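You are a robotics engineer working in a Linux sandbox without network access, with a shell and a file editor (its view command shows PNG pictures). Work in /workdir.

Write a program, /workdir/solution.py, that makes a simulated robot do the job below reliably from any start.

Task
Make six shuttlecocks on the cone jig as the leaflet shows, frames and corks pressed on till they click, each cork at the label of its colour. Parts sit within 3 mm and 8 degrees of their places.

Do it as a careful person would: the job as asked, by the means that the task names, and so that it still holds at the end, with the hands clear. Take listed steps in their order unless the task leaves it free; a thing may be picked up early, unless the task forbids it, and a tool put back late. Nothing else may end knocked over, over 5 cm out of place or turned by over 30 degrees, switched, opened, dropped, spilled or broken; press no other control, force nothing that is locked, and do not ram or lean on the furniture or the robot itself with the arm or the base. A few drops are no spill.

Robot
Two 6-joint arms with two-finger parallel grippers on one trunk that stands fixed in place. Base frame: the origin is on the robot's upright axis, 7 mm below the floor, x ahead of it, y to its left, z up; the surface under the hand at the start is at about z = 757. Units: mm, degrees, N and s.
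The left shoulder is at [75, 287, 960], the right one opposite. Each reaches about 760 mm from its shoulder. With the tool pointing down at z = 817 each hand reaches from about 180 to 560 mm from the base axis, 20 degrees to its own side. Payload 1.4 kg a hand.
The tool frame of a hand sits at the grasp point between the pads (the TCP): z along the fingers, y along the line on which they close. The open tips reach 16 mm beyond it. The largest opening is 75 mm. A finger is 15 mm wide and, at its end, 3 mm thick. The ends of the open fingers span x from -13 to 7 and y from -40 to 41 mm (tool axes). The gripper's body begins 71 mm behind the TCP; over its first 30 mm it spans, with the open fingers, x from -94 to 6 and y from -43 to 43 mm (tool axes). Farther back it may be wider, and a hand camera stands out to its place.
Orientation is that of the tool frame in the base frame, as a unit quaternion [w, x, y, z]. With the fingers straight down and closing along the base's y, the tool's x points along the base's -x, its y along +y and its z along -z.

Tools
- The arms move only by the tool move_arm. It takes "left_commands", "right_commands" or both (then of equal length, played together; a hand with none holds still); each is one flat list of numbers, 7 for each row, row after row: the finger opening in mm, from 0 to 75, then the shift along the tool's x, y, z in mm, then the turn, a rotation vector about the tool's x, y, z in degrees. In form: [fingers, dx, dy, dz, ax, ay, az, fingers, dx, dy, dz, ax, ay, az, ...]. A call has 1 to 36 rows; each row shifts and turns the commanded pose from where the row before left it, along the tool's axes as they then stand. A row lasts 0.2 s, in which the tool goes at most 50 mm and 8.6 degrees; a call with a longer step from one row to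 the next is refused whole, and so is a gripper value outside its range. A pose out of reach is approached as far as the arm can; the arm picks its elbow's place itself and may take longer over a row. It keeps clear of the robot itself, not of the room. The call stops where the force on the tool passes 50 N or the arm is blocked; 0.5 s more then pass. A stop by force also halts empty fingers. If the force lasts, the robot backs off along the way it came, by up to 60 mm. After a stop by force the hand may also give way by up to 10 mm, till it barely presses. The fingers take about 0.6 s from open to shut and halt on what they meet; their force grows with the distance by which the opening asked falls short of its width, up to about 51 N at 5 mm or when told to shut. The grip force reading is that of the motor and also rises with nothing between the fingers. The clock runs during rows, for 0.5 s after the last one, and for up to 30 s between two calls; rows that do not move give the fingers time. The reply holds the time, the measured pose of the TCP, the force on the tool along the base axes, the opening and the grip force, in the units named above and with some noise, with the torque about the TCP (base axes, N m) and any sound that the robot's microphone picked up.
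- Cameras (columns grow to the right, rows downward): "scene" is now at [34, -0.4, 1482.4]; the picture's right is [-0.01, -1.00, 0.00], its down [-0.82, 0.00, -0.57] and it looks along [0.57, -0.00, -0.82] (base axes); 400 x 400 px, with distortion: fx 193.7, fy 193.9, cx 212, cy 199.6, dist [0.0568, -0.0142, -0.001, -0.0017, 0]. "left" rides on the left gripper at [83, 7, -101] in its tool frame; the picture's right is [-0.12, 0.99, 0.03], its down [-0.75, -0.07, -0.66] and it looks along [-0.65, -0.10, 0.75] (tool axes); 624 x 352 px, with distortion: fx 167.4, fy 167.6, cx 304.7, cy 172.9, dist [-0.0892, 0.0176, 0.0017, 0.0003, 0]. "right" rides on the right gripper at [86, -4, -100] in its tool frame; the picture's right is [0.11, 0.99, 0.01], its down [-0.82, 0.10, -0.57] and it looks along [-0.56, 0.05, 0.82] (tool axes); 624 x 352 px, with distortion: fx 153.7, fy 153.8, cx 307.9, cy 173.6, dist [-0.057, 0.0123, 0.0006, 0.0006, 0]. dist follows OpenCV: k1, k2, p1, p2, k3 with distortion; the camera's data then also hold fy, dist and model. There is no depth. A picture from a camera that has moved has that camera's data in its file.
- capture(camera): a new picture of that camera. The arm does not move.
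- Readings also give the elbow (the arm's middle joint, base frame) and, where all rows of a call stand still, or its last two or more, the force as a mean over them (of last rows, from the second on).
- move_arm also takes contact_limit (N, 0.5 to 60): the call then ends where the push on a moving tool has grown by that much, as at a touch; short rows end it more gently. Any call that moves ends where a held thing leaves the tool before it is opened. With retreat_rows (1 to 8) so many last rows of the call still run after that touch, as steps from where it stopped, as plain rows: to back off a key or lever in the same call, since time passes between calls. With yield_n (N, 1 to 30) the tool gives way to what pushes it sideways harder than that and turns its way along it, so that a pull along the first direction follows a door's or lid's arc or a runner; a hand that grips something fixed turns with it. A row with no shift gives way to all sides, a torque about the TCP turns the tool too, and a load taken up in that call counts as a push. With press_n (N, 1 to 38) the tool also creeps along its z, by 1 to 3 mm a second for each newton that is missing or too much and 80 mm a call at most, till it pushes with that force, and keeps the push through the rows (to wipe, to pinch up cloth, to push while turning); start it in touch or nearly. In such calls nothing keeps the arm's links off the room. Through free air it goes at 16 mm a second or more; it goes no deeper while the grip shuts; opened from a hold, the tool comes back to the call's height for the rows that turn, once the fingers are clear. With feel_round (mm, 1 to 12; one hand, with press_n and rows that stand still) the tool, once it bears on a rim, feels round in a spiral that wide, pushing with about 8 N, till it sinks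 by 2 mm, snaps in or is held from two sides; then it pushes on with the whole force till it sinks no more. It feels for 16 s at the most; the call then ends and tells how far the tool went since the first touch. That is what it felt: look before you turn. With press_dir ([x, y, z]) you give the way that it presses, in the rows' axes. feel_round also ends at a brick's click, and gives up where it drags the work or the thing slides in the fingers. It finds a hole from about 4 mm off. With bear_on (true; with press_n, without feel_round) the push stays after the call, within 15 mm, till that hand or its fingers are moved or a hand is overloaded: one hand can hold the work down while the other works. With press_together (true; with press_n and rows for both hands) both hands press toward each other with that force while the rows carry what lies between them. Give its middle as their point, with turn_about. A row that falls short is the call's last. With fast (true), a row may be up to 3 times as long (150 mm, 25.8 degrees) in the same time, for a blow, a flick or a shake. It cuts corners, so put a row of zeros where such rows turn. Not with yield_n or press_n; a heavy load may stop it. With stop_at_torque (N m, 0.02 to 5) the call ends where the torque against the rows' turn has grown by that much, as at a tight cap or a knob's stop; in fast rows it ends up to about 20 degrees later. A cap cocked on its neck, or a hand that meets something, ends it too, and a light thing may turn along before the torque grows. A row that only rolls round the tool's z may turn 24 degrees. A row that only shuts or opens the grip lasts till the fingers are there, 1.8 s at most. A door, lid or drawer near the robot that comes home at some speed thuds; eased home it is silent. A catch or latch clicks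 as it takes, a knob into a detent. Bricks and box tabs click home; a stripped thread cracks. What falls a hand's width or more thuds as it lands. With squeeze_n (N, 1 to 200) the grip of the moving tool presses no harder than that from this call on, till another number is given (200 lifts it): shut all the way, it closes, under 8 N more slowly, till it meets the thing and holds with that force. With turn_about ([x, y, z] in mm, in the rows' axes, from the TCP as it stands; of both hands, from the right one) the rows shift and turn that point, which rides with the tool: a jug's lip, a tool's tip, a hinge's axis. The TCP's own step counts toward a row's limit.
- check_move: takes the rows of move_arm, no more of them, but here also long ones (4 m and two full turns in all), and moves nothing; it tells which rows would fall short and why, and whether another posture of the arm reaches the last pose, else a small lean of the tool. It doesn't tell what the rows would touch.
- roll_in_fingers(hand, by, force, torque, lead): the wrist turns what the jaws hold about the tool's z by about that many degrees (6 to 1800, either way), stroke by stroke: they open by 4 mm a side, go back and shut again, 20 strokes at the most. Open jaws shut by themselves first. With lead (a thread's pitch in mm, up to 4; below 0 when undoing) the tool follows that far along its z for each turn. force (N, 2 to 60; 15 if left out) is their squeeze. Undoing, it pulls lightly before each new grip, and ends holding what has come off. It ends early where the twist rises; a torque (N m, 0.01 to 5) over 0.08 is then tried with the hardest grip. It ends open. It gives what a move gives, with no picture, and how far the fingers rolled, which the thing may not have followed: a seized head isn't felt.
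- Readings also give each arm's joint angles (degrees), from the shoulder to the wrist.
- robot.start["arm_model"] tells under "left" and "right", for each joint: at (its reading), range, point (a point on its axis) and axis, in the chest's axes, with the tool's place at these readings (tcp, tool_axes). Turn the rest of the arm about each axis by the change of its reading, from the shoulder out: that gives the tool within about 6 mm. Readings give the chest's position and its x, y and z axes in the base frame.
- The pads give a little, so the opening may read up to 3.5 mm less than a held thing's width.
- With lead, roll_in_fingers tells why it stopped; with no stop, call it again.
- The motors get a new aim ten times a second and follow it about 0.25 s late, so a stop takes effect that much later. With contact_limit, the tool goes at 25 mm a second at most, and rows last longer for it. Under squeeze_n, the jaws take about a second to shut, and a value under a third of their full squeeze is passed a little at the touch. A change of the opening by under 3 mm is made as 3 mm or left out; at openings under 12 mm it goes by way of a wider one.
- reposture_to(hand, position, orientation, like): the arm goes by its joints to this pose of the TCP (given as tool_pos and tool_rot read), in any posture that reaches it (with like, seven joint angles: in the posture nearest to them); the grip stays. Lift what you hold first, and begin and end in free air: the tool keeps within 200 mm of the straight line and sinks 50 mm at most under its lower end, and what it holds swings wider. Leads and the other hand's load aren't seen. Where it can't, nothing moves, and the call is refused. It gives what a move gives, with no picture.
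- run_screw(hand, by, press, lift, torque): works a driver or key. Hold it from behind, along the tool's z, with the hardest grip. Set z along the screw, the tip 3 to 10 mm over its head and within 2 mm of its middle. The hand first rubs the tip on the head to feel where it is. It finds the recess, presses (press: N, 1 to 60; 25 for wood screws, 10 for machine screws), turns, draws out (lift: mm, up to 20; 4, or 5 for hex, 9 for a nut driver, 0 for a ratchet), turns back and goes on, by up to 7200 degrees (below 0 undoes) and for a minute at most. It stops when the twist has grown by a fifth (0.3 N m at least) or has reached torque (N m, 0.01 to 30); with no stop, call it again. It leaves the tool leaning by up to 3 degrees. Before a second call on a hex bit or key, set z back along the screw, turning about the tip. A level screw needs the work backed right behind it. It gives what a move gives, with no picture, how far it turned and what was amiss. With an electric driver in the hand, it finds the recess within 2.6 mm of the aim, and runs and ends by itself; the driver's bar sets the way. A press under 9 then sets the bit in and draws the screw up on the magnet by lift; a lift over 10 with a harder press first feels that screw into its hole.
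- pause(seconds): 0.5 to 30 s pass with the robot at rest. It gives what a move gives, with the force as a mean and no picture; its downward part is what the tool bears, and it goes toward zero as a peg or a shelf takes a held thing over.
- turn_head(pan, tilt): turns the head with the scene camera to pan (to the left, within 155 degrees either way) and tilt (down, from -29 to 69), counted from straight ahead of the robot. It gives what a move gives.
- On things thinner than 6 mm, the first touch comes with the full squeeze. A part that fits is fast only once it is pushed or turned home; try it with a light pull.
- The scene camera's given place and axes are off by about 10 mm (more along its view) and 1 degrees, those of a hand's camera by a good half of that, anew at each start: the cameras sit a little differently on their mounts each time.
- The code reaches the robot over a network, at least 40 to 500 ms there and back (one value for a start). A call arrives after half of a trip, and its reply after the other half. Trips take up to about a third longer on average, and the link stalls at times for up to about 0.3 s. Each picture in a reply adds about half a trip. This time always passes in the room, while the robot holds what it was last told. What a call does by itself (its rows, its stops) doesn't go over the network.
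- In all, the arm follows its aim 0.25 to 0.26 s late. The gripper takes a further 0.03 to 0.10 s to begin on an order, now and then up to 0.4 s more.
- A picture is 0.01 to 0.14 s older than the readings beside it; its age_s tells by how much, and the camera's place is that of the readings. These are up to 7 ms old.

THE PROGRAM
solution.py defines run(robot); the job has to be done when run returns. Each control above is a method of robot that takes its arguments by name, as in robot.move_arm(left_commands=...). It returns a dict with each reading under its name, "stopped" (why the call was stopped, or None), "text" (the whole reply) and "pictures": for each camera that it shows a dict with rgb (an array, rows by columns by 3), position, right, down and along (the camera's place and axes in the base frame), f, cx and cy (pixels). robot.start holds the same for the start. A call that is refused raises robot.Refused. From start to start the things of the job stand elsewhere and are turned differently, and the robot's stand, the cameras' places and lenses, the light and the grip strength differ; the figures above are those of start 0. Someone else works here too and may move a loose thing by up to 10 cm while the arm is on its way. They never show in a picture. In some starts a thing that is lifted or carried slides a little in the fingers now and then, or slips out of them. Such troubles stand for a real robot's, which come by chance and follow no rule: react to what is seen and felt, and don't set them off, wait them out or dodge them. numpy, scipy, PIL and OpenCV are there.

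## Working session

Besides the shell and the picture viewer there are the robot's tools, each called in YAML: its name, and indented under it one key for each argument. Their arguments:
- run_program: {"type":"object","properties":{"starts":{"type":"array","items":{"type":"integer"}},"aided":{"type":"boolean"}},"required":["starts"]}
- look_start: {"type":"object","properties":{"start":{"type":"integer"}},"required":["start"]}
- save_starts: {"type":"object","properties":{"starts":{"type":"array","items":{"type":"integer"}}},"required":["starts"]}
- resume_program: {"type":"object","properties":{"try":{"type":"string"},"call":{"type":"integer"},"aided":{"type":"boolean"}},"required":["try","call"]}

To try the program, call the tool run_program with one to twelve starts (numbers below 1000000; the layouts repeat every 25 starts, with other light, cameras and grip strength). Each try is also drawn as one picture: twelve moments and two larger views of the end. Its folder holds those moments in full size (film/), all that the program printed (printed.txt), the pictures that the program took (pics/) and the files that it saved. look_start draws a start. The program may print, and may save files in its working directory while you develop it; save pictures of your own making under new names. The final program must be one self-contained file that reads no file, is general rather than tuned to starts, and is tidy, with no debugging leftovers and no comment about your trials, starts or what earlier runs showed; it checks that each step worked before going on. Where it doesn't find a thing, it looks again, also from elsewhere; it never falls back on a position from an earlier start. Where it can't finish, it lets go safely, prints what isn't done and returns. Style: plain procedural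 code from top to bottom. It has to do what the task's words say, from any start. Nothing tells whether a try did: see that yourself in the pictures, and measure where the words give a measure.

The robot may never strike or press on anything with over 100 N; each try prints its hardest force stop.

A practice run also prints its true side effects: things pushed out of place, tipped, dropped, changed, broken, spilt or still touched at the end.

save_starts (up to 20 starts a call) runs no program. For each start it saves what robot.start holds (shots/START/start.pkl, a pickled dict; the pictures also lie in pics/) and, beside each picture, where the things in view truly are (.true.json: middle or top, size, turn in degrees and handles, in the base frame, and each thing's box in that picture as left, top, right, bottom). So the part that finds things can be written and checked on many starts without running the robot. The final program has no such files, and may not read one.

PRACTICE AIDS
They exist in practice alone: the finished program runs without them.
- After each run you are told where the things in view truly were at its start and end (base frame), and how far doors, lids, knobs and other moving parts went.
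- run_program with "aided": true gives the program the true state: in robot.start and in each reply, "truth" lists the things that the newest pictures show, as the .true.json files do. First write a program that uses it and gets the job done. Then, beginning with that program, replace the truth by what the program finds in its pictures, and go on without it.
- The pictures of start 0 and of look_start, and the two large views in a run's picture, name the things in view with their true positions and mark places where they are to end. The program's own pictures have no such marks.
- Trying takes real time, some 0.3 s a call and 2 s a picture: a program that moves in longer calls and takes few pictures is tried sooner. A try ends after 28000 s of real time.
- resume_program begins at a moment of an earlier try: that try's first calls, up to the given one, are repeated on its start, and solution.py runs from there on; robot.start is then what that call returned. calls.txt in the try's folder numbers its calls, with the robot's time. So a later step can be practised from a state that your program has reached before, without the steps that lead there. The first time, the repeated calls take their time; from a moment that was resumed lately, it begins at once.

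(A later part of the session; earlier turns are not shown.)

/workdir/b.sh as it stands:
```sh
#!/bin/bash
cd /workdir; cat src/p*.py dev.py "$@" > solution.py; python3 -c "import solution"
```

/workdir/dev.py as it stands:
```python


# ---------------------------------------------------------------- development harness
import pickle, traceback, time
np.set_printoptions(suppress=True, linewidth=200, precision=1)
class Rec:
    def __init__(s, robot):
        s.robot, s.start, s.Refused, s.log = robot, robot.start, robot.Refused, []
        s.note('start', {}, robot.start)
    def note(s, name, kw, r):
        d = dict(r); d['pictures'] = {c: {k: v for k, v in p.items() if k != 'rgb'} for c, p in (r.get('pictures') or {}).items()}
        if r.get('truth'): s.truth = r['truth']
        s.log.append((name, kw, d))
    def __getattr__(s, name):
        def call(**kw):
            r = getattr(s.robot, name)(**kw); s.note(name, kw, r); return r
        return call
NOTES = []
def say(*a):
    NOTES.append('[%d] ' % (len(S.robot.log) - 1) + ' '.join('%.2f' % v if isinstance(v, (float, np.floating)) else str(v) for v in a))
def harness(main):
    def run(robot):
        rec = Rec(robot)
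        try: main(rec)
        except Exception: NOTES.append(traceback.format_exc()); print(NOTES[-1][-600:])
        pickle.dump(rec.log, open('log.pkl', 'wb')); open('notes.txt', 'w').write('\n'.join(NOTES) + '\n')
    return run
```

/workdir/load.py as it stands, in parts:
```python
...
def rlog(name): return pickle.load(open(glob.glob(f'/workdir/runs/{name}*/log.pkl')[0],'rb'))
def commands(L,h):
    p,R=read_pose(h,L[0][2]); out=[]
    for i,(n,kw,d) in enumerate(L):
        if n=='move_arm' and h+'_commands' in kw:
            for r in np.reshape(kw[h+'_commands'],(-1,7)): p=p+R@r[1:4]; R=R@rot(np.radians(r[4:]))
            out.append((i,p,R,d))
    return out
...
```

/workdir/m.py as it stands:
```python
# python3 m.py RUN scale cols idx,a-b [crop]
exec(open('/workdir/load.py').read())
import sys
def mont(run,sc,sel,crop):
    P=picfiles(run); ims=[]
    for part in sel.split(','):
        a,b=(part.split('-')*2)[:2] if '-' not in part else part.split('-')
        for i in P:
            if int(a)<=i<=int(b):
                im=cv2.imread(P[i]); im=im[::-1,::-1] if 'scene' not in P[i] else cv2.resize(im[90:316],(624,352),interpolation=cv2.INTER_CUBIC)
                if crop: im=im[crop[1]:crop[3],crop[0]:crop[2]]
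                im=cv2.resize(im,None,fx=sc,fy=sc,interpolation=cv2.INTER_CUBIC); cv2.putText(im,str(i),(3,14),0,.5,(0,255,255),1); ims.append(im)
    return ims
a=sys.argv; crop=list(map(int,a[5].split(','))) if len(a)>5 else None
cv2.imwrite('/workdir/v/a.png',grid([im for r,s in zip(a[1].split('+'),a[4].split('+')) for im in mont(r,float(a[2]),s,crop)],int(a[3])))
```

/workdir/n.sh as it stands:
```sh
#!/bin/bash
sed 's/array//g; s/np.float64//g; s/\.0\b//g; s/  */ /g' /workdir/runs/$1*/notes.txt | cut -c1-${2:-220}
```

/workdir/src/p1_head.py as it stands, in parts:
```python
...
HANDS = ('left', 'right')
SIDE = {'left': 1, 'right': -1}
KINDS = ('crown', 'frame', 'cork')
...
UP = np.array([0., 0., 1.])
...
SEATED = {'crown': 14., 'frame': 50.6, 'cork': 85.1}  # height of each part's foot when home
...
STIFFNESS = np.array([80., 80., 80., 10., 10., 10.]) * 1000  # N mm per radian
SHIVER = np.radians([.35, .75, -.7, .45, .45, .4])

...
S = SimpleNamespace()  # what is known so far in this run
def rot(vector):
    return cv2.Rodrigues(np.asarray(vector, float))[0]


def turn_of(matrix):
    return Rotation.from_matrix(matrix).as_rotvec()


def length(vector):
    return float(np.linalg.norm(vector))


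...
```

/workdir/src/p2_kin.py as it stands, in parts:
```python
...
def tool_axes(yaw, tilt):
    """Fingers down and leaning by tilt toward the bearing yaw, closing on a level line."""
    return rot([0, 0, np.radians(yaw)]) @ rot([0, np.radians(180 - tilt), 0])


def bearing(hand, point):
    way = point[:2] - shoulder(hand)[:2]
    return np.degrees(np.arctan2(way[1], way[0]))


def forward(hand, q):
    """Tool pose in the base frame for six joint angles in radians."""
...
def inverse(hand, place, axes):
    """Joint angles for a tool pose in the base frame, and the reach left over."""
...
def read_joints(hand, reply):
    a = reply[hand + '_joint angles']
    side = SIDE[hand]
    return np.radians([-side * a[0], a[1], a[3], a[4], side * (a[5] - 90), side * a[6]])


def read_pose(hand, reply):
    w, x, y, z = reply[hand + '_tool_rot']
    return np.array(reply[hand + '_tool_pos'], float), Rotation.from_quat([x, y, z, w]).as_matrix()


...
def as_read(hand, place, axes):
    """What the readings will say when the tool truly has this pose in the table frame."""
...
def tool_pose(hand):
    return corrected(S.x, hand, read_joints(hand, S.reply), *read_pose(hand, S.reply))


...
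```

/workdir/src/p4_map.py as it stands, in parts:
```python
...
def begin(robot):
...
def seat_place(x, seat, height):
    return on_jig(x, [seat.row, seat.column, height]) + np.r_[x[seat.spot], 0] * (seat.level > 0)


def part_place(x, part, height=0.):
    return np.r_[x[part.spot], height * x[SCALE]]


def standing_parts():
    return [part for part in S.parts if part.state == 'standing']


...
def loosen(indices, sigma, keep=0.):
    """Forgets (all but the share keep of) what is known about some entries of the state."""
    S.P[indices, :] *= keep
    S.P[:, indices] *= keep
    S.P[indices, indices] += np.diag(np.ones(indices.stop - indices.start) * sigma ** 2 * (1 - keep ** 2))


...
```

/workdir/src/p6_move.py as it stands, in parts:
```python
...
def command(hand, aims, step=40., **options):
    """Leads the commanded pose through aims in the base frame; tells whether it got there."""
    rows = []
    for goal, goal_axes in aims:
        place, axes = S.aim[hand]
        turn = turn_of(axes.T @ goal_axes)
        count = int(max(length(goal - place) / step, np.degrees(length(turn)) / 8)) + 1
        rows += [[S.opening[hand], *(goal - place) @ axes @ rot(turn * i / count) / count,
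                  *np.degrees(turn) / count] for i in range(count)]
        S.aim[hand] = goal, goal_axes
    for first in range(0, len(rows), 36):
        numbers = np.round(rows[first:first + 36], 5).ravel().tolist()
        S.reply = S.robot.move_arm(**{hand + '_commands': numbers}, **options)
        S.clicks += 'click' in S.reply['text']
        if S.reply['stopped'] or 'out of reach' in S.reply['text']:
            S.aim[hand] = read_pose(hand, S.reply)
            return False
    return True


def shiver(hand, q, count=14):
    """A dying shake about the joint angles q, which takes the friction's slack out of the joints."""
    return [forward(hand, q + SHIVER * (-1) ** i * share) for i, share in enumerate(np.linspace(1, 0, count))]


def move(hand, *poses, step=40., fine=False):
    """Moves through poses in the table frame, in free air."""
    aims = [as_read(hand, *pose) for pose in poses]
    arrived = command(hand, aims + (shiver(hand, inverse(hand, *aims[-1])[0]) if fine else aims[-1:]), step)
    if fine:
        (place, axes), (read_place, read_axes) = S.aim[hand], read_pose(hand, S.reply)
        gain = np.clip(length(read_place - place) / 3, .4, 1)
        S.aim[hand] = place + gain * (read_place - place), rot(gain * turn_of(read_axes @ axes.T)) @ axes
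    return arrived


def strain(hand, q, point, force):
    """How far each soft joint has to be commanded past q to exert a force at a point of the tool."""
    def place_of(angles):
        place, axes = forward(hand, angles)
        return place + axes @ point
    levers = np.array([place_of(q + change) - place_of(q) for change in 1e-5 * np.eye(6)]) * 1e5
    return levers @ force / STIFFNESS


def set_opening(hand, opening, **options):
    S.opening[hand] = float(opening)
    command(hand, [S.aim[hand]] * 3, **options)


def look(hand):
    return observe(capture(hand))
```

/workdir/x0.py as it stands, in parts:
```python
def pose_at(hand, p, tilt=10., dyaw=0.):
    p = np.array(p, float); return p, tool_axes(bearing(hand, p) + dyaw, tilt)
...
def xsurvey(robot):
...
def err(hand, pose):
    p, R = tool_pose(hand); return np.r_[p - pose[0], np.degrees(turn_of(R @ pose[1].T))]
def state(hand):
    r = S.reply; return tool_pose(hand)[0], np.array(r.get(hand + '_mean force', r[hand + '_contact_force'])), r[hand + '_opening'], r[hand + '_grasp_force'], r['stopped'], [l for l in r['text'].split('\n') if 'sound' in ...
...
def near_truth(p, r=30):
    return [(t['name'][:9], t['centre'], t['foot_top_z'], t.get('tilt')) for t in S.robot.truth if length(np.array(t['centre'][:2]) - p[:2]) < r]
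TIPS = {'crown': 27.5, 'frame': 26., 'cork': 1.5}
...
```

```bash
cd /workdir && cat > x6.py <<'EOF'
def main(robot):
    begin(robot); rng = np.random.default_rng(0)
    A = np.abs(SHIVER); sg = np.array([1, 1, -1, 1, 1, 1])
    def pat(amp, n, per, signs, end=0.): return [amp * signs * a * np.cos(2 * np.pi * i / per + (np.pi / 4 if per == 4 else 0)) * (1.41 if per == 4 else 1) for i, a in enumerate(np.linspace(1, end, n))] + [np.zeros(6)]
    B = np.radians([.4, 1.3, 1., .5, .5, .45])
    P = {'A': pat(A, 14, 2, sg), 'B': pat(B, 18, 2, sg), 'C': pat(B, 32, 2, sg), 'D': pat(B * .75, 24, 4, sg), 'E': pat(B, 18, 2, 1), 'F': pat(B, 18, 2, np.array([1, 1, 1, -1, 1, 1])), 'G': pat(B, 21, 3, sg), 'H': pat(B * .8, 30, 6, sg, .2)}
    for h, x, tilt in (('left', 630, 35), ('right', 450, 12)):
        p, R = pose_at(h, [x, 300 * SIDE[h], 890], tilt); q0 = inverse(h, p, R)[0]
        command(h, [pose_at(h, [400, 300 * SIDE[h], 950], tilt), (p, R)])
        for k, ds in P.items():
            E = []
            for n in range(10):
                command(h, [(p + rng.normal(0, 8, 3) + UP * 15 * (-1) ** n, R)] * 2 + [(p, R)] + [forward(h, q0 + d) for d in ds])
                E.append(read_pose(h, S.reply)[0] - p)
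            say(h, k, np.mean(E, 0), np.round(np.std(E, 0), 2).tolist())
run = harness(main)
EOF
./b.sh x0.py x6.py
```

```text
(no output)
```

run_program:
  starts: [4,0]
  aided: true

```text
start 4: the program ran to its end; ended at 948 s after 162 calls; force stops 0; side effects: none; picture: runs/013_start4/film.png
truly, at the start (base frame, mm): feather crown middle [342.0, 232.0, 769.0], turned -137.0 degrees; feather crown middle [434.0, 405.0, 769.0], turned 128.0 degrees; feather crown middle [623.0, -128.0, 769.0], turned -147.0 degrees; feather crown middle [529.0, -233.0, 769.0], turned 124.0 degrees; feather crown middle [500.0, 261.0, 769.0], turned 160.0 degrees; feather crown middle [641.0, 205.0, 769.0], turned 84.0 degrees; nylon frame middle [322.0, -76.0, 769.0], turned -96.0 degrees; green-striped cork middle [417.0, -258.0, 761.0], turned -12.0 degrees; nylon frame middle [303.0, -152.0, 769.0], turned -116.0 degrees; green-striped cork middle [357.0, -312.0, 761.0], turned 9.0 degrees; nylon frame middle [398.0, -93.0, 769.0], turned 178.0 degrees; blue-striped cork middle [593.0, -252.0, 761.0], turned -17.0 degrees; nylon frame middle [448.0, -111.0, 769.0], turned -39.0 degrees; blue-striped cork middle [698.0, -297.0, 761.0], turned -3.0 degrees; nylon frame middle [316.0, 44.0, 769.0], turned -56.0 degrees; red-striped cork middle [528.0, -315.0, 761.0], turned -171.0 degrees
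truly, at the end (base frame, mm): feather crown middle [342.0, 232.0, 769.0], turned -137.0 degrees; feather crown middle [434.0, 405.0, 769.0], turned 128.0 degrees; feather crown middle [623.0, -128.0, 769.0], turned -147.0 degrees; feather crown middle [529.0, -233.0, 769.0], turned 124.0 degrees; feather crown middle [500.0, 261.0, 769.0], turned 160.0 degrees; feather crown middle [641.0, 205.0, 769.0], turned 84.0 degrees; nylon frame middle [322.0, -76.0, 769.0], turned -96.0 degrees; green-striped cork middle [417.0, -258.0, 761.0], turned -12.0 degrees; nylon frame middle [303.0, -152.0, 769.0], turned -116.0 degrees; green-striped cork middle [357.0, -312.0, 761.0], turned 9.0 degrees; nylon frame middle [398.0, -93.0, 769.0], turned 178.0 degrees; blue-striped cork middle [593.0, -252.0, 761.0], turned -17.0 degrees; nylon frame middle [448.0, -111.0, 769.0], turned -39.0 degrees; blue-striped cork middle [698.0, -297.0, 761.0], turned -3.0 degrees; nylon frame middle [316.0, 44.0, 769.0], turned -56.0 degrees; red-striped cork middle [528.0, -315.0, 761.0], turned -171.0 degrees

start 0: the program ran to its end; ended at 962 s after 162 calls; force stops 0; side effects: none; picture: runs/013_start0/film.png
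truly, at the start (base frame, mm): feather crown middle [332.0, -172.0, 777.0], turned 72.0 degrees; feather crown middle [730.0, 280.0, 777.0], turned 27.0 degrees; feather crown middle [388.0, 275.0, 777.0], turned 166.0 degrees; feather crown middle [337.0, -264.0, 777.0], turned -21.0 degrees; feather crown middle [598.0, 70.0, 777.0], turned 123.0 degrees; feather crown middle [528.0, 377.0, 777.0], turned 80.0 degrees; nylon frame middle [524.0, 220.0, 777.0], turned 136.0 degrees; green-striped cork middle [415.0, -333.0, 768.0], turned -113.0 degrees; nylon frame middle [248.0, -191.0, 777.0], turned 53.0 degrees; green-striped cork middle [466.0, -246.0, 768.0], turned -54.0 degrees; nylon frame middle [324.0, -89.0, 777.0], turned 7.0 degrees; blue-striped cork middle [346.0, -336.0, 768.0], turned 29.0 degrees; nylon frame middle [294.0, 161.0, 777.0], turned 49.0 degrees; blue-striped cork middle [571.0, -222.0, 768.0], turned 80.0 degrees; nylon frame middle [602.0, -60.0, 777.0], turned 76.0 degrees; red-striped cork middle [552.0, -459.0, 768.0], turned 119.0 degrees
truly, at the end (base frame, mm): feather crown middle [332.0, -172.0, 777.0], turned 72.0 degrees; feather crown middle [730.0, 280.0, 777.0], turned 27.0 degrees; feather crown middle [388.0, 275.0, 777.0], turned 166.0 degrees; feather crown middle [337.0, -264.0, 777.0], turned -21.0 degrees; feather crown middle [598.0, 70.0, 777.0], turned 123.0 degrees; feather crown middle [528.0, 377.0, 777.0], turned 80.0 degrees; nylon frame middle [524.0, 220.0, 777.0], turned 136.0 degrees; green-striped cork middle [415.0, -333.0, 768.0], turned -113.0 degrees; nylon frame middle [248.0, -191.0, 777.0], turned 53.0 degrees; green-striped cork middle [466.0, -246.0, 768.0], turned -54.0 degrees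; nylon frame middle [324.0, -89.0, 777.0], turned 7.0 degrees; blue-striped cork middle [346.0, -336.0, 768.0], turned 29.0 degrees; nylon frame middle [294.0, 161.0, 777.0], turned 49.0 degrees; blue-striped cork middle [571.0, -222.0, 768.0], turned 80.0 degrees; nylon frame middle [602.0, -60.0, 777.0], turned 76.0 degrees; red-striped cork middle [552.0, -459.0, 768.0], turned 119.0 degrees
```

```bash
cd /workdir && ./n.sh 013
```

```text
[11] left A [-0.5 0.8 -0.3] [0.6, 0.41, 1.6]
[21] left B [-2.1 0.6 -2.2] [0.92, 0.37, 1.55]
[31] left C [-1.9 0.9 -3.1] [0.91, 0.74, 1.74]
[41] left D [-0.7 1.5 -2.4] [0.62, 0.6, 1.56]
[51] left E [ 0.3 1.9 -3.7] [0.49, 0.5, 1.64]
[61] left F [-0.6 2.3 -5.3] [0.82, 0.52, 1.8]
[71] left G [ 0.4 0.8 -7.7] [1, 0.61, 1.6]
[81] left H [ 0.2 0.1 -8.6] [0.62, 0.59, 1.23]
[92] right A [ 0.2 0.1 -1. ] [0.47, 0.34, 0.71]
[102] right B [ 1.3 0.4 -0.6] [0.66, 0.51, 0.75]
[112] right C [ 3.3 3.3 -0.9] [0.53, 1.36, 0.67]
[122] right D [ 4.5 5.4 -0.8] [0.45, 0.43, 0.92]
[132] right E [ 4.4 6. -2.4] [0.66, 0.98, 1.09]
[142] right F [ 3.2 8.9 -3. ] [1.39, 1.02, 0.98]
[152] right G [ 1.1 10.3 -3. ] [0.51, 0.16, 0.78]
[162] right H [-0.2 10.6 -3.1] [0.66, 0.69, 0.71]
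[11] left A [-0.2 0.3 -0.7] [0.4, 0.32, 0.81]
[21] left B [-1.5 0.1 -1.3] [0.79, 0.36, 1.17]
[31] left C [-1.7 0.2 -3.1] [0.72, 0.7, 1.1]
[41] left D [-0.4 0.7 -3.6] [0.46, 0.29, 0.95]
[51] left E [ 0.3 1.2 -3.3] [0.7, 0.23, 1.2]
[61] left F [-0.1 1.7 -5. ] [0.64, 0.39, 1.6]
[71] left G [ 0.5 0.5 -7.3] [0.62, 0.93, 1.47]
[81] left H [ 0.4 0. -8.4] [0.63, 0.46, 0.77]
[92] right A [-0.1 -0.3 -1.3] [0.3, 0.26, 0.57]
[102] right B [ 1.2 -0.1 -1.3] [0.53, 0.38, 0.55]
[112] right C [ 2.8 3.3 -1.1] [0.58, 1.5, 0.44]
[122] right D [ 4.3 5.1 -0.9] [0.41, 0.31, 0.45]
[132] right E [ 4.9 6. -1.6] [0.34, 0.64, 0.87]
[142] right F [ 3.2 8.2 -2.8] [1.13, 0.82, 0.56]
[152] right G [ 1.2 10. -3. ] [0.25, 0.25, 0.46]
[162] right H [-0.4 10.4 -2.9] [0.74, 0.38, 0.65]
```

```bash
cd /workdir && head -c 600 runs/013_start0/calls.txt; cat > t18.py <<'EOF'
exec(open('load.py').read())
L=rlog('013_start0')
def integ(h,mode):
    p,R=read_pose(h,L[0][2]); out=[]
    for i,(n,kw,d) in enumerate(L):
        if n=='move_arm' and h+'_commands' in kw:
            for r in np.reshape(kw[h+'_commands'],(-1,7)):
                a,b=r[1:4],r[4:]
                if isinstance(mode,tuple): a,b=np.round(a,mode[0]),np.round(b,mode[1])
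                T=rot(np.radians(b))
                if mode in('xyz','XYZ'): T=Rotation.from_euler(mode,b,degrees=True).as_matrix()
                p=p+R@(T@a if mode=='post' else rot(np.radians(b)/2)@a if mode=='mid' else a); R=R@T
            P,Q=read_pose(h,d); out.append(np.r_[P-p,np.degrees(turn_of(Q@R.T))])
    return np.array(out)
for mode in ('plain','post','mid','xyz',(1,1),(1,2),(2,2),(1,5),(0,5)):
    print(mode,[integ(h,mode).std(0).round(2) for h in HANDS])
print(integ('right','plain')[::8].round(2))
EOF
python3 t18.py
```

```text
1 3.3 s move_arm
2 7.7 s move_arm
3 12.0 s move_arm
4 16.4 s move_arm
5 20.8 s move_arm
6 25.2 s move_arm
7 29.6 s move_arm
8 34.0 s move_arm
9 38.3 s move_arm
10 42.7 s move_arm
11 47.1 s move_arm
12 52.3 s move_arm
13 57.5 s move_arm
14 62.7 s move_arm
15 67.8 s move_arm
16 73.0 s move_arm
17 78.2 s move_arm
18 83.4 s move_arm
19 88.6 s move_arm
20 93.7 s move_arm
21 98.9 s move_arm
22 106.9 s move_arm
23 114.9 s move_arm
24 122.9 s move_arm
25 130.9 s move_arm
26 138.9 s move_arm
27 146.8 s move_arm
28 154.8 s move_arm
29 162.8 s move_arm
30 170.8 s move_arm
31 178.8 s move_arm
32 185.2 s mplain [array([1.17, 0.88, 3.21, 0.12, 0.19, 0.12]), array([1.99, 3.98, 1.41, 0.17, 0.15, 0.14])]
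post [array([220.15,   8.63,  57.12,   0.12,   0.19,   0.12]), array([151.55,  11.65,  70.83,   0.17,   0.15,   0.14])]
mid [array([110.46,   4.28,  29.88,   0.12,   0.19,   0.12]), array([75.67,  4.79, 36.07,  0.17,  0.15,  0.14])]
xyz [array([1.18, 0.89, 3.21, 1.32, 2.42, 6.14]), array([1.98, 4.01, 1.41, 4.23, 2.1 , 4.37])]
(1, 1) [array([0.69, 0.48, 1.67, 3.26, 1.07, 2.81]), array([0.67, 0.73, 0.92, 1.94, 0.92, 0.81])]
(1, 2) [array([0.7 , 0.5 , 1.67, 0.09, 0.18, 0.1 ]), array([0.64, 0.47, 0.87, 0.08, 0.14, 0.1 ])]
(2, 2) [array([1.09, 0.9 , 3.06, 0.09, 0.18, 0.1 ]), array([2.04, 3.8 , 1.38, 0.08, 0.14, 0.1 ])]
(1, 5) [array([0.7 , 0.5 , 1.67, 0.12, 0.19, 0.12]), array([0.64, 0.47, 0.87, 0.17, 0.15, 0.14])]
(0, 5) [array([30.83,  6.47, 10.59,  0.12,  0.19,  0.12]), array([ 5.1 , 36.92, 13.28,  0.17,  0.15,  0.14])]
[[-3.6   0.1   2.2   0.09  0.64  0.24]
 [-0.6   0.4  -2.2  -0.24  0.07  0.09]
 [ 1.5   0.2  -0.7  -0.14 -0.05  0.22]
 [ 2.8   2.7  -0.2  -0.24 -0.05  0.09]
 [ 4.2   5.9  -0.6  -0.34 -0.05 -0.04]
 [ 4.9   5.1  -1.2  -0.35  0.29  0.08]
 [ 4.6   7.3  -3.6  -0.23  0.29 -0.02]
 [ 2.5   8.3  -4.   -0.22  0.29 -0.14]
 [ 0.8  10.2  -2.8  -0.34  0.07 -0.04]
 [ 0.3  11.1  -3.6  -0.45  0.18 -0.05]
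 [-1.3  10.8  -4.4  -0.81  0.18  0.03]]
```

```bash
cd /workdir && sed -i 's/p=p+R@r\[1:4\]; R=R@rot(np.radians(r\[4:\]))/p=p+R@r[1:4].round(1); R=R@rot(np.radians(r[4:].round(2)))/' load.py && cat > t18.py <<'EOF'
exec(open('load.py').read())
T={}
for st in (0,4):
    L=rlog(f'013_start{st}')
    for h in HANDS:
        e=np.array([read_pose(h,d)[0]-p for i,p,R,d in commands(L,h)])[1:].reshape(8,10,3)
        for k,x in zip('ABCDEFGH',e): T.setdefault(k,[]).append(np.r_[x.std(0),(x[::2,2].mean()-x[1::2,2].mean())/2].round(2))
for k in T: print(k,*T[k])
EOF
python3 t18.py
```

```text
A [0.59 0.3  1.6  0.41] [0.42 0.31 0.49 0.14] [0.33 0.29 0.78 0.4 ] [0.29 0.22 0.46 0.11]
B [0.57 0.34 1.48 1.  ] [0.46 0.51 0.55 0.05] [ 0.39  0.25  1.14 -0.27] [0.3  0.32 0.48 0.07]
C [0.63 0.62 1.49 0.69] [0.6  0.36 0.59 0.  ] [ 0.21  0.48  0.99 -0.18] [0.14 0.3  0.41 0.16]
D [0.64 0.56 1.61 0.8 ] [0.47 0.34 0.95 0.5 ] [0.41 0.24 0.85 0.23] [0.37 0.2  0.34 0.01]
E [ 0.56  0.5   1.62 -0.42] [0.51 0.54 0.87 0.2 ] [ 0.6   0.23  1.21 -0.58] [0.37 0.17 0.44 0.23]
F [ 0.78  0.52  1.56 -0.81] [ 0.55  0.38  0.94 -0.09] [0.52 0.21 1.32 0.56] [0.29 0.19 0.52 0.23]
G [ 0.81  0.43  1.38 -1.09] [ 0.49  0.15  0.79 -0.23] [0.36 0.24 1.34 0.44] [ 0.22  0.25  0.42 -0.03]
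H [0.53 0.34 1.21 0.21] [0.38 0.71 0.6  0.31] [ 0.35  0.28  0.77 -0.02] [0.3  0.24 0.6  0.19]
```

```bash
cd /workdir && python3 - <<'EOF'
p=open('src/p6_move.py').read()
a=p.index("    for goal, goal_axes in aims:"); b=p.index("        S.reply = S.robot.move_arm")
p=p[:a]+"""    place, axes = S.aim[hand]
    for goal, goal_axes in aims:
        count = int(max(length(goal - place) / step, np.degrees(length(turn_of(axes.T @ goal_axes))) / 8)) + 1
        for left in range(count, 0, -1):
            shift = np.round((goal - place) @ axes / left, 1)  # the robot rounds rows like this
            turn = np.round(np.degrees(turn_of(axes.T @ goal_axes)) / left, 2)
            rows.append([S.opening[hand], *shift, *turn])
            place, axes = place + axes @ shift, axes @ rot(np.radians(turn))
    S.aim[hand] = place, axes
    for first in range(0, len(rows), 36):
        numbers = np.ravel(rows[first:first + 36]).tolist()
"""+p[b:]
p=p.replace("        gain = np.clip(length(read_place - place) / 3, .4, 1)\n","        gain = np.clip(length(read_place - place) / 8, .4, 1)\n")
p=p.replace("def strain(","""def glide(hand, way):
    \"\"\"Aims that shift the tool on a straight line, each joint led by what its friction holds back.\"\"\"
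    place, axes = S.aim[hand]
    shares = np.linspace(0, 1, int(length(way) / 2.5) + 2)
    angles = np.array([inverse(hand, place + share * way, axes)[0] for share in shares])
    lead = FRICTION * np.tanh((angles[1] - angles[0]) / np.radians(.05))
    return [forward(hand, q + lead) for q in angles[1:]]


def strain(""")
open('src/p6_move.py','w').write(p)
p=open('src/p1_head.py').read()
p=p.replace("SHIVER =","FRICTION = np.radians([.12, .5, .25, .15, .15, .15])\nSHIVER =")
open('src/p1_head.py','w').write(p)
p=open('x0.py').read()
p=p[:p.index("TIPS =")]+'''TIPS = {'crown': 27., 'frame': 34.5, 'cork': 0.}
def grip_pose(hand, xy, height, tilt, yaw):
    R = tool_axes(yaw, tilt); ahead = np.interp(tilt, [0, 10, 20, 32, 45, 55], [7, 5, 3, 1.5, .3, -.5])
    return np.r_[xy[:2], height] - rot([0, 0, np.radians(yaw)])[:, 0] * ahead - R @ [7.2, 0, 16.5], R
def up(pose, d): return pose[0] + d * UP, pose[1]
'''
open('x0.py','w').write(p)
EOF
cat > x4.py <<'EOF'
def lower(h, pose):
    goal = as_read(h, *pose); command(h, glide(h, goal[0] - S.aim[h][0]) + [goal]); return goal
def main(robot):
    xsurvey(robot); h = 'right'; s = S.x[0]
    for seat, tilt in ((S.seats[2], 32), (S.seats[5], 12)):
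      for kind in KINDS:
        part = min([p for p in standing_parts() if p.kind == kind], key=lambda p: length(S.x[p.spot] - ([500, -150] if tilt > 20 else [380, -200])))
        xy = S.x[part.spot].copy(); yaw = bearing(h, xy)
        S.opening[h] = {'crown': 56, 'frame': 17, 'cork': 40}[kind]
        g = lambda: grip_pose(h, S.x[part.spot], TIPS[kind] * s, tilt, yaw)
        move(h, up(g(), 130), up(g(), 35), fine=True); look(h)
        move(h, up(g(), 11), step=8, fine=True); look(h); a = err(h, g())[:3]
        lower(h, up(g(), {'crown': 0, 'frame': -2, 'cork': -1}[kind]))
        say(kind, 'low', a, err(h, g())[:3], len(look(h)), err(h, g())[:3])
        set_opening(h, 0., squeeze_n=200); loosen(part.spot, 1.5); look(h)
        p, R = tool_pose(h); rel = R.T @ (part_place(S.x, part) - p); say('grip', state(h)[2:4], err(h, g())[:3]); part.state = 'held'
        move(h, up(g(), 150))
        R2 = tool_axes(bearing(h, seat_place(S.x, seat, 0)), tilt); Y = rot([0, 0, np.radians(bearing(h, seat_place(S.x, seat, 0)))])
        t = lambda o=(0, 0): (seat_place(S.x, seat, SEATED[kind]) - R2 @ rel + Y @ [*o, 0], R2)
        e = lambda: err(h, t())[:3] @ Y
        move(h, up(t(), 100), up(t(), 45), up(t(), 20), fine=True); look(h)
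        offs = [(0, 0), (1, 0), (-1, 0), (0, 1), (0, -1), (2, 0), (-2, 0), (0, 2), (0, 0), (0, 0), (0, 0)]
        for k, o in enumerate(offs):
            if S.reply[h + '_opening'] < 5: return say('lost')
            move(h, up(t(o), 11), step=8, fine=True); n = len(look(h)); e0 = e()
            lower(h, up(t(o), -3)); e1 = e()
            command(h, shiver(h, inverse(h, *S.aim[h])[0])); look(h)
            say(' ', o, e0, e1, e(), [x[3] for x in near_truth(t()[0])])
            if k >= 8 and e()[2] < 2.2: break
        q = read_joints(h, S.reply)
        if kind != 'crown':
            for f in range(4, 45, 4):
                c = S.clicks; ok = command(h, [forward(h, q + strain(h, q, rel, -f * UP))] * 3, step=12)
                say('   press', f, e(), state(h)[1], state(h)[2], state(h)[5])
                if S.clicks > c or not ok or length(e()[:2]) > 20: break
            command(h, [forward(h, q)] * 3, step=25); say('   eased', e(), len(look(h)), e())
        set_opening(h, 60.); move(h, up(t(), 30), step=10); seat.level += 1; say(len(look(h)), [x[1:] for x in near_truth(t()[0])]); move(h, up(t(), 100))
run = harness(main)
EOF
./b.sh x0.py x4.py
```

```text
(no output)
```

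run_program:
  starts: [6]
  aided: true

```text
start 6: the program ran to its end; ended at 913 s after 440 calls; force stops 1, the hardest at 50 N; side effects: none; picture: runs/014_start6/film.png
truly, at the start (base frame, mm): feather crown middle [344.0, -230.0, 764.0], turned -80.0 degrees; feather crown middle [331.0, 277.0, 764.0], turned -169.0 degrees; feather crown middle [408.0, 245.0, 764.0], turned -140.0 degrees; feather crown middle [442.0, 347.0, 764.0], turned 11.0 degrees; feather crown middle [516.0, 305.0, 764.0], turned -144.0 degrees; feather crown middle [471.0, -198.0, 764.0], turned -158.0 degrees; nylon frame middle [275.0, -27.0, 765.0], turned 143.0 degrees; green-striped cork middle [498.0, -313.0, 756.0], turned -125.0 degrees; nylon frame middle [303.0, -133.0, 765.0], turned -94.0 degrees; green-striped cork middle [335.0, -368.0, 756.0], turned 103.0 degrees; nylon frame middle [403.0, -144.0, 765.0], turned -67.0 degrees; blue-striped cork middle [422.0, -317.0, 756.0], turned 162.0 degrees; nylon frame middle [326.0, 103.0, 765.0], turned 160.0 degrees; blue-striped cork middle [634.0, -322.0, 756.0], turned 151.0 degrees; nylon frame middle [553.0, -151.0, 765.0], turned -148.0 degrees; red-striped cork middle [499.0, -491.0, 756.0], turned 43.0 degrees
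truly, at the end (base frame, mm): feather crown middle [438.0, -57.0, 779.0], turned -15.0 degrees; feather crown middle [331.0, 277.0, 764.0], turned -169.0 degrees; feather crown middle [408.0, 245.0, 764.0], turned -140.0 degrees; feather crown middle [442.0, 347.0, 764.0], turned 11.0 degrees; feather crown middle [516.0, 305.0, 764.0], turned -144.0 degrees; feather crown middle [525.0, -63.0, 779.0], turned -170.0 degrees; nylon frame middle [275.0, -27.0, 765.0], turned 143.0 degrees; green-striped cork middle [525.0, -63.0, 840.0], turned -95.0 degrees; nylon frame middle [303.0, -133.0, 765.0], turned -94.0 degrees; green-striped cork middle [335.0, -368.0, 756.0], turned 103.0 degrees; nylon frame middle [438.0, -57.0, 814.0], turned -61.0 degrees; blue-striped cork middle [438.0, -57.0, 840.0], turned -164.0 degrees; nylon frame middle [326.0, 103.0, 765.0], turned 160.0 degrees; blue-striped cork middle [634.0, -322.0, 756.0], turned 151.0 degrees; nylon frame middle [525.0, -63.0, 814.0], turned -134.0 degrees; red-striped cork middle [499.0, -491.0, 756.0], turned 43.0 degrees
```

```bash
cd /workdir && ./n.sh 014 | sed 's/[][,()]//g'
```

```text
12 left 15 17 18 14
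21 right 15 17 22 14
22 scale 0.97 jig 485.5 46.5 -0.1
28 crown low -2.3 0. 9.   0.4 -0.1 0.2 8 0.5 0.2 0.4
30 grip 39.2 50.2 1.1 1.8 0.7
38 0 0  0. -0.3 11.5  0.3 -1.1 3.1  0.6 -0.9 1.1 0
43 1 0  1.2 0.3 11.2 0.9 0.6 5.8  1.2 -1.2 5.3 0
48 -1 0 -2. 0.1 9.8  0.5 -1. 4.7 -0.5 -0.8 0.6 0
53 0 1  0.2 1.4 10.6 2. 0.1 5.7  2.7 -0.4 6.1 1
58 0 -1  0. 0.3 10.8  2.8 -0.9 6.1  3. -1.1 6.2 1
63 2 0  1.8 0.1 11.   3. -0.1 5.5  3. -0.2 5.8 0
68 -2 0 -1.6 0.1 11.9  0.2 -1.2 4.5  0.1 -1.2 0.  0
73 0 2  0.7 1.7 12.1 2.1 0.7 4.9  1.4 -1. 0.7 1
78 0 0  0.1 0.7 10.8  2.5 -1.4 4.7  2.3 -1.2 0.1 1
81 9 525 -63 779 759 798 0
88 frame low  0.1 -0.5 9.8 0.7 0.3 0.2 6  1. -0.4 0.2
90 grip 9.6 50 0.6 0. 0.3
98 0 0 -0.1 -0.5 10.1 0.8 0.2 1.1  0.9 -0.3 1.  0 0
103 1 0  1.6 -0.5 11.8  1. -0.2 1.4  1.1 -0.1 1.3 0 0
108 -1 0 -0.4 -1.7 11.5  0.6 -0. 0.8 0.4 0.2 1.2 0 0
113 0 1  0.1 2. 10.  0.7 0.4 0.9 0.6 0.3 1.1 0 0
118 0 -1 -0.8 -1.9 10.   1.2 -0.4 1.1  0.8 -1.8 1.1 0 0
123 2 0  1.8 0.6 11.2 1.7 0.6 1.6 1.7 0.1 1.5 1 1
128 -2 0 -3.1 0.8 10.1 0.2 0.5 1.4  0.4 -0. 0.8 0 0
133 0 2  0.2 2.4 11.5 0.9 1.5 0.9 1.1 0.5 0.9 1 1
138 0 0 -0.3 0.8 10.1 1.3 1.3 0.8  1. -0.2 1.1 0 0
139 press 4  0.6 -0.4 0.3 1.4 0.5 4.5 9.60 
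140 press 8 -0.3 -0.3 -1.3 1. 0.7 9.3 9.60 
141 press 12 -1.2 -0.1 -2.3  2.4 1.6 11.6 9.60 
142 press 16 -3. 0.7 -4.1 -0.9 -0.6 15.4 9.60 
143 press 20 -4.1 0.2 -5.2 -0.2 0.1 17.9 9.60 
144 press 24 -6.6 0.4 -9.  -0. -0.6 20.5 9.60 'heard: snap'
145 press 28  -8.1 0.8 -14.2  0.7 0.7 23.2 9.60 
146 press 32  -9.1 0.9 -15.8  3. 1.8 28.1 9.60 
147 press 36  0.3 0.2 -0.8  6.2 3.3 31.2 9.60 
149 eased  0.1 -0. -0.8 8  0.4 -0.6 -0.1
152 12 525 -63 779 759 798 0 525 -63 814 794 834 0
159 cork low -0.5 0.9 11.2 -0.1 0.9 -0.3 2 -0.1 0.6 -0.2
161 grip 24.8 50 -1.8 1.1 -0.3
169 0 0  1. 0.3 11.6  8.2 -0.5 7.6  2.8 -1.2 2.5 2 1 2
174 1 0  1. 0.4 10.7 5. 0.8 6.3  6.3 -0.3 5.9 0 2 0
179 -1 0 -1. 0.1 9.6  2.1 -0.3 5.7  4. -0.2 6.2 2 1 2
184 0 1 -0.3 1.4 10.3 4.4 2.6 6.5 4.5 0.8 5.7 0 2 0
189 0 -1 -0. -0.9 11.6  2. -1.4 2.1  2.2 -1.6 2.  0 1 0
194 2 0  1.5 0. 10.4  5.1 -0.9 6.4 7.1 0.3 5.9 0 2 0
199 -2 0 -1. -0.1 10.9 3.4 0.5 6.  0.6 0. 2.5 0 1 0
204 0 2 -0.6 3. 10.5 2.7 2.8 5.9 4.6 2.7 6.  0 1 0
209 0 0 -1. -0.4 9.4 2.7 0. 5.8  4.7 -0.7 5.7 0 1 0
214 0 0  0.1 0.3 11.1  4.3 -1. 6.7  5.7 -1. 6.6 4 2 4
219 0 0  0.4 0.2 12.2 5.6 1.2 7.2 3.7 0.4 5.6 2 1 2
220 press 4 1.6 0.1 4.8 2.9 1. 4.8 24.80 
221 press 8 -1.3 -0.2 -0.2 -0.7 -0.6 5.9 24.80 
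222 press 12 -3.4 0.4 -2.1 -0.1 0. 10.9 24.80 
223 press 16 -3.9 -0.2 -3.1 -0.5 -0.5 13.7 24.80 
224 press 20 -5.7 0.2 -5.1  2. 0.8 17.4 24.80 
225 press 24 -7. 0.2 -7.4  0.5 0.7 20.8 24.80 
226 press 28  -7.7 0.2 -11.1  4. 1.8 23.9 24.80 'heard: snap'
227 press 32  -9. 0.3 -15.1  2. 1.3 26.1 24.80 
228 press 36  1.6 -0.6 -0.4  1.6 0.8 30.3 24.80 
230 eased  0.8 -0.1 0.1 7  1.2 -1.5 0.6
233 12 525 -63 779 759 798 0 525 -63 840 829 851 0 525 -63 814 794 834 0
240 crown low -0.5 0.6 11.3 0.2 0.6 1.  11 0. 0.5 0.8
242 grip 39.6 49.7 0.5 0.1 0.5
250 0 0 -0.9 0.6 9.4 -0.1 -0.4 0.5  0.3 -0.3 0.6 0
255 1 0  0.8 -0.1 11.9  0.7 -0.9 0.9  0.4 -0.7 0.7 0
260 -1 0 -0.5 -0.2 11.1 -0.7 -0.3 0.5  0.6 -0.1 0.7 0
265 0 1  0.1 0.9 11.5 0.4 0.5 0.3  0.4 -0.1 0.6 0
270 0 -1 -0.1 -0.3 10.3  0.5 -1.3 0.3 0.5 0.8 0.8 0
275 2 0  2.3 -0.9 11.  0.6 0.8 0.3  0.5 -0.1 0.4 0
280 -2 0 -1.7 1.1 9.9 -0.9 -0.3 0.1 -0.4 -0.5 0.3 0
285 0 2  0.4 2.1 10.3 -0.3 1.2 5.2  0.2 0.2 -0.1 0
290 0 0 -1.3 -0.7 11.2 -0.1 0.6 0.7  0.6 -0.9 0.3 0
293 14 437 -56 779 759 798 0
300 frame low -0. 0.2 10.6 -0.2 -0.5 -1.4 14 -0.3 -0.5 -1.4
302 grip 10 50.5 -0.3 -0.4 -1.4
310 0 0 -0.3 0.1 8.1 -0.1 0.7 0.9 0.2 0.1 1.4 0 0
315 1 0  1.5 0.2 10.2 1.3 0.2 3.5  0.4 -0.8 1.8 0 0
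320 -1 0 -1.4 0.1 11.2 -0.2 0.2 1.2 -0.4 0.2 1.4 0 0
325 0 1 -0.4 0.9 10.7 0.4 1. 1.6 0.3 0.7 1.6 0 0
330 0 -1 -0.3 -1.4 11.3 -0.2 -0.3 1.1  0.3 -1.1 1.6 0 0
335 2 0  2.4 0.1 11.2 1.3 0.6 1.9 1.2 0. 1.9 1 1
340 -2 0 -1.6 -0.2 11.7 -0.1 0.6 1.5  0.2 -0.2 1.6 1 1
345 0 2 -0.1 2.1 11.4 0.7 2.3 5.9 0.1 2.1 1.9 0 2
350 0 0 -2.3 -0.9 6.8  0. -1.3 4.5 1.3 1.6 2.1 2 2
351 press 4 0.8 0.9 1.3 -2.8 -2. 3.8 10.00 
352 press 8 0.3 0.4 0.3 -2.9 -1.3 7.8 10.00 
353 press 12  0.4 0.7 -0.6  1.5 1. 12.8 10.00 
354 press 16 -0.2 0.9 -1.5 -0.2 -0. 15.3 10.00 
355 press 20 -0.6 1.2 -2.7 -0.3 0.2 17.8 10.00 'heard: snap'
356 press 24 -2.6 1.4 -4.6  1.2 0.4 21.8 10.00 
357 press 28 -3.5 1. -5.8 -2.1 -0.7 24.8 10.00 
358 press 32  -5.7 0.9 -10.5 -0.6 -0. 27.9 10.00 
359 press 36  -6.1 1.5 -11.2  1.1 0.4 31.3 10.00 
360 press 40  -6.8 1.7 -12.   1.8 1. 35.1 10.00 
361 press 44  -7.1 2.1 -12.8  0.6 1. 38.5 10.00 
363 eased -0.6 1.1 0.6 12 -0.5 0.4 0.5
366 12 437 -57 779 759 798 0 437 -57 814 794 834 0
373 cork low  0.3 -0. 10.9 -0.4 -0.3 -1.  6 -0.8 -0.2 -1.2
375 grip 25.2 49.9 -1.8 -0.2 -1.2
383 0 0  0.4 -0.1 10.5 -0.5 0.5 1.9 0.9 0. 2.1 0 0 1
388 1 0 0.1 0.2 9.6 0.2 0.2 2.3  0.9 -0.2 2.5 0 0 0
393 -1 0 -2.1 0.9 10.2 0.2 0.6 2.5 0.8 0.3 2.2 0 0 1
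398 0 1 -0.8 0.1 8.7  2.3 -0.4 6.5 3.1 0.3 6.5 0 0 1
403 0 -1  0.3 0.6 12.  1.5 0.1 6.   2.6 -0.8 6.3 0 0 1
408 2 0 1.6 0.6 9.8 3.6 0.2 6.2 4.2 0.3 6.5 0 0 1
413 -2 0 -2.3 -0.9 10.8 0.2 0.1 2.5 0.5 0.2 2.6 0 0 1
418 0 2  1. 3. 11.3 1.2 2.6 6.  1.4 2.6 6.6 0 0 1
423 0 0  0.9 -0.9 12.4  0.7 -0.8 2.7  0.7 -0.5 2.1 0 0 0
424 press 4  0.3 -0.8 1.5 0.1 0.5 4.4 25.20 
425 press 8  0.1 -0. 1.  2.5 1.2 8.1 25.20 
426 press 12 -0.3 -0.4 0.1 -0.5 -0.5 10.8 25.20 
427 press 16 -0.7 -0.9 -0.8 -0.4 -0.1 15.6 25.20 
428 press 20 -1. -0.5 -1.4  2.1 1.4 19.7 25.20 
429 press 24 -2.6 -0.3 -3.4  0.6 0.7 22.7 25.20 
430 press 28 -3.6 0.3 -5.1 -0.7 -0.1 25.5 25.20 'heard: snap'
431 press 32 -4.9 -0.2 -9.5  2.5 1.8 28.5 25.20 
432 press 36  -5.8 -0.3 -10.8  0.5 1.2 31.5 25.20 
433 press 40  -6.2 -0.3 -11.6  1.4 1.3 35.8 25.20 
434 press 44  -6.8 0.2 -12.4  1.3 1.4 38.9 25.20 
436 eased  0.2 -0.2 1.2 14  0.4 -0.5 1.2
439 12 438 -57 779 759 798 0 438 -57 814 794 834 0 438 -57 840 829 851 0
```

```bash
cd /workdir && python3 - <<'EOF'
exec(open('load.py').read())
for run,hs,idx in (('014','right',(145,146,147,227,228,361,434)),('010','right',(33,61,62)),('010','left',(99,100,104))):
    L=rlog(run)
    for i in idx:
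        n,kw,d=L[i]; r=np.reshape(kw[hs+'_commands'],(-1,7))
        print(i,len(r),r[:,1:].sum(0).round(1),d[hs+'_joint angles'],d[hs+'_contact_force'],d['stopped'])
EOF
python3 m.py 014 2 6 35,38,81,88,90,95,138,152,161,166,189,233,300,307,366,375,380,439 250,110,380,260
```

```text
145 5 [22.8  0.1  9.5 -0.   4.8  0. ] [27.3, 40.7, 0.0, 85.1, 23.2, 89.1, -0.6] [0.3, 0.0, 23.9] None
146 5 [22.   0.   9.6 -0.   4.8  0. ] [27.3, 40.8, 0.0, 85.4, 23.0, 89.0, -0.6] [2.8, 1.1, 27.6] None
147 4 [21.6  0.1  9.4 -0.   4.8  0. ] [27.2, 39.3, 0.0, 85.4, 21.4, 89.0, -0.5] [-1.8, -1.0, 3.6] stopped in row 4 (right hand): the arm was blocked; the commanded pose is now the measured one
227 5 [22.5  0.1  9.5 -0.   4.9  0. ] [27.4, 40.1, 0.0, 86.5, 22.4, 89.4, -0.3] [2.4, 0.8, 25.9] None
228 4 [22.   0.1  9.2 -0.   4.9  0. ] [27.4, 38.9, 0.0, 86.3, 20.8, 89.5, -0.3] [-1.8, -1.8, 4.1] stopped in row 4 (right hand): the arm was blocked; the commanded pose is now the measured one
361 4 [ 9.4 -0.1 10.   0.   2.3 -0. ] [33.3, 42.7, 0.0, 78.4, 47.8, 89.2, -0.7] [3.2, 1.7, 37.9] None
434 4 [ 9.4 -0.1  9.8  0.   2.3  0. ] [33.1, 42.5, 0.0, 78.7, 47.8, 89.2, -0.7] [0.8, 0.8, 38.3] None
33 6 [15.5 -9.6 16.7  1.1  2.6  0.4] [-7.8, 64.0, 0.0, 56.4, 65.7, 89.0, -28.6] [0.1, -0.9, 34.2] None
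61 7 [36.9  7.  21.2 -1.6  6.7  1.1] [-6.8, 62.3, 0.0, 60.9, 34.6, 78.7, -19.7] [-3.3, 0.5, 24.7] None
62 10 [61.  30.5 23.2 -6.3 13.   2.6] [-6.7, 62.5, 0.0, 59.4, 34.9, 78.3, -19.7] [-5.5, -0.1, 4.0] stopped in row 10 (right hand): the arm was blocked (hand on something outside); the commanded pose is now the measured one
99 6 [ 22.7 -16.3  18.1   3.    4.2  -0.3] [-0.5, 59.9, 0.0, 66.7, 29.3, 82.1, -15.3] [0.0, 2.2, 29.5] None
100 7 [41.2  5.4 16.7 -0.4  8.1 -1.3] [-0.6, 60.1, 0.0, 66.5, 29.8, 82.5, -15.3] [-2.8, 0.2, 34.9] None
104 5 [17.1 10.1  0.1 -1.5  3.5 -0.6] [-0.9, 60.2, 0.0, 65.9, 30.5, 82.7, -15.4] [5.4, -3.3, 29.1] None
```

View /workdir/v/a.png

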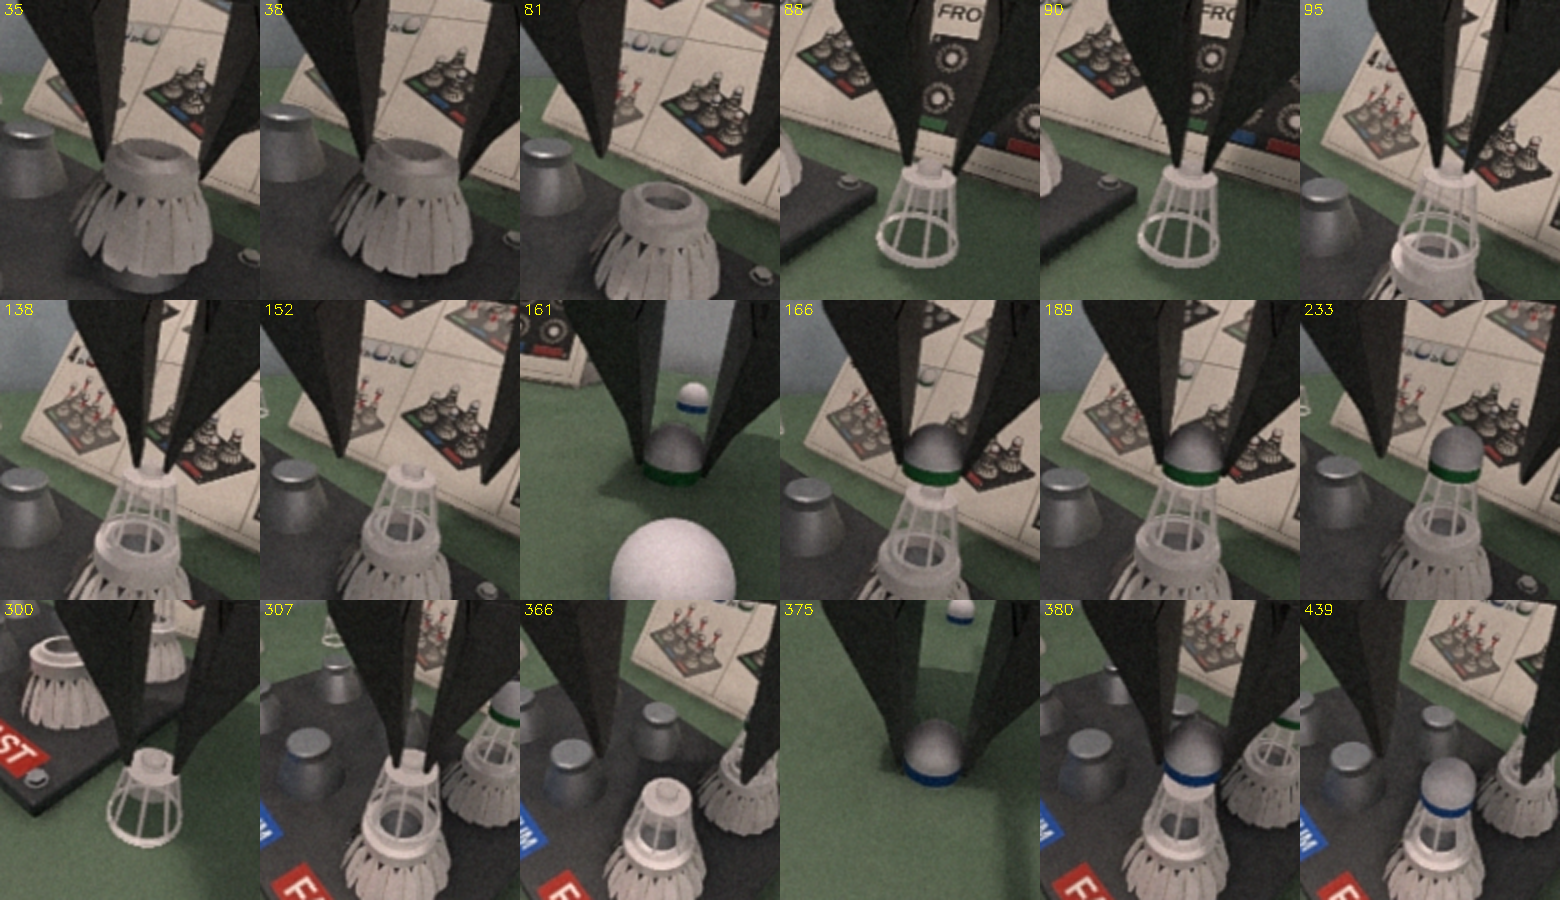

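```bash
cd /workdir && python3 - <<'EOF'
exec(open('load.py').read())
for run,h,idx in (('014','right',(146,147)),('010','right',(33,61,62)),('010','left',(100,104))):
    L=rlog(run); C={c[0]:c for c in commands(L,h)}
    for i in idx:
        _,p,R,d=C[i]; d=d if not d['stopped'] else C[i-1][3]
        print(i,(inverse(h,p,R)[0]-read_joints(h,d)).round(3),length(p-read_pose(h,d)[0]),length(turn_of(R@read_pose(h,d)[1].T)))
EOF
python3 - <<'EOF'
import cv2,glob
fs=sorted(glob.glob('/workdir/runs/010_start0/film/*')); print(fs[:3],len(fs))
im=cv2.imread('/workdir/runs/010_start0/film.png'); print(im.shape, cv2.imread(fs[8]).shape)
import numpy as np
cv2.imwrite('/workdir/v/a.png',np.hstack([cv2.imread(f) for f in (fs[4],fs[8])]))
EOF
```

```text
146 [-0.002  0.176  0.125  0.308 -0.01   0.   ] 185.67183278850777 0.6073739967184042
147 [-0.002  0.201  0.142  0.349 -0.01   0.   ] 208.37890431823806 0.6907981218760813
33 [-0.001  0.176  0.056 -0.209  0.065  0.007] 97.54993451300142 0.06859474284195109
61 [-0.001  0.144  0.074  0.153 -0.038  0.002] 132.3541281217805 0.37323052295824255
62 [ 0.015  0.193  0.124  0.306 -0.006 -0.016] 197.4441017293202 0.6268244042687677
100 [-0.002  0.231  0.128  0.236  0.029  0.004] 208.41335088361126 0.5953861548780764
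104 [ 0.021  0.201  0.135  0.3    0.09  -0.006] 206.60676211542827 0.6427055767535107
['/workdir/runs/010_start0/film/00_0s.png', '/workdir/runs/010_start0/film/01_11s.png', '/workdir/runs/010_start0/film/02_27s.png'] 12
(1000, 1280, 3) (400, 640, 3)
```

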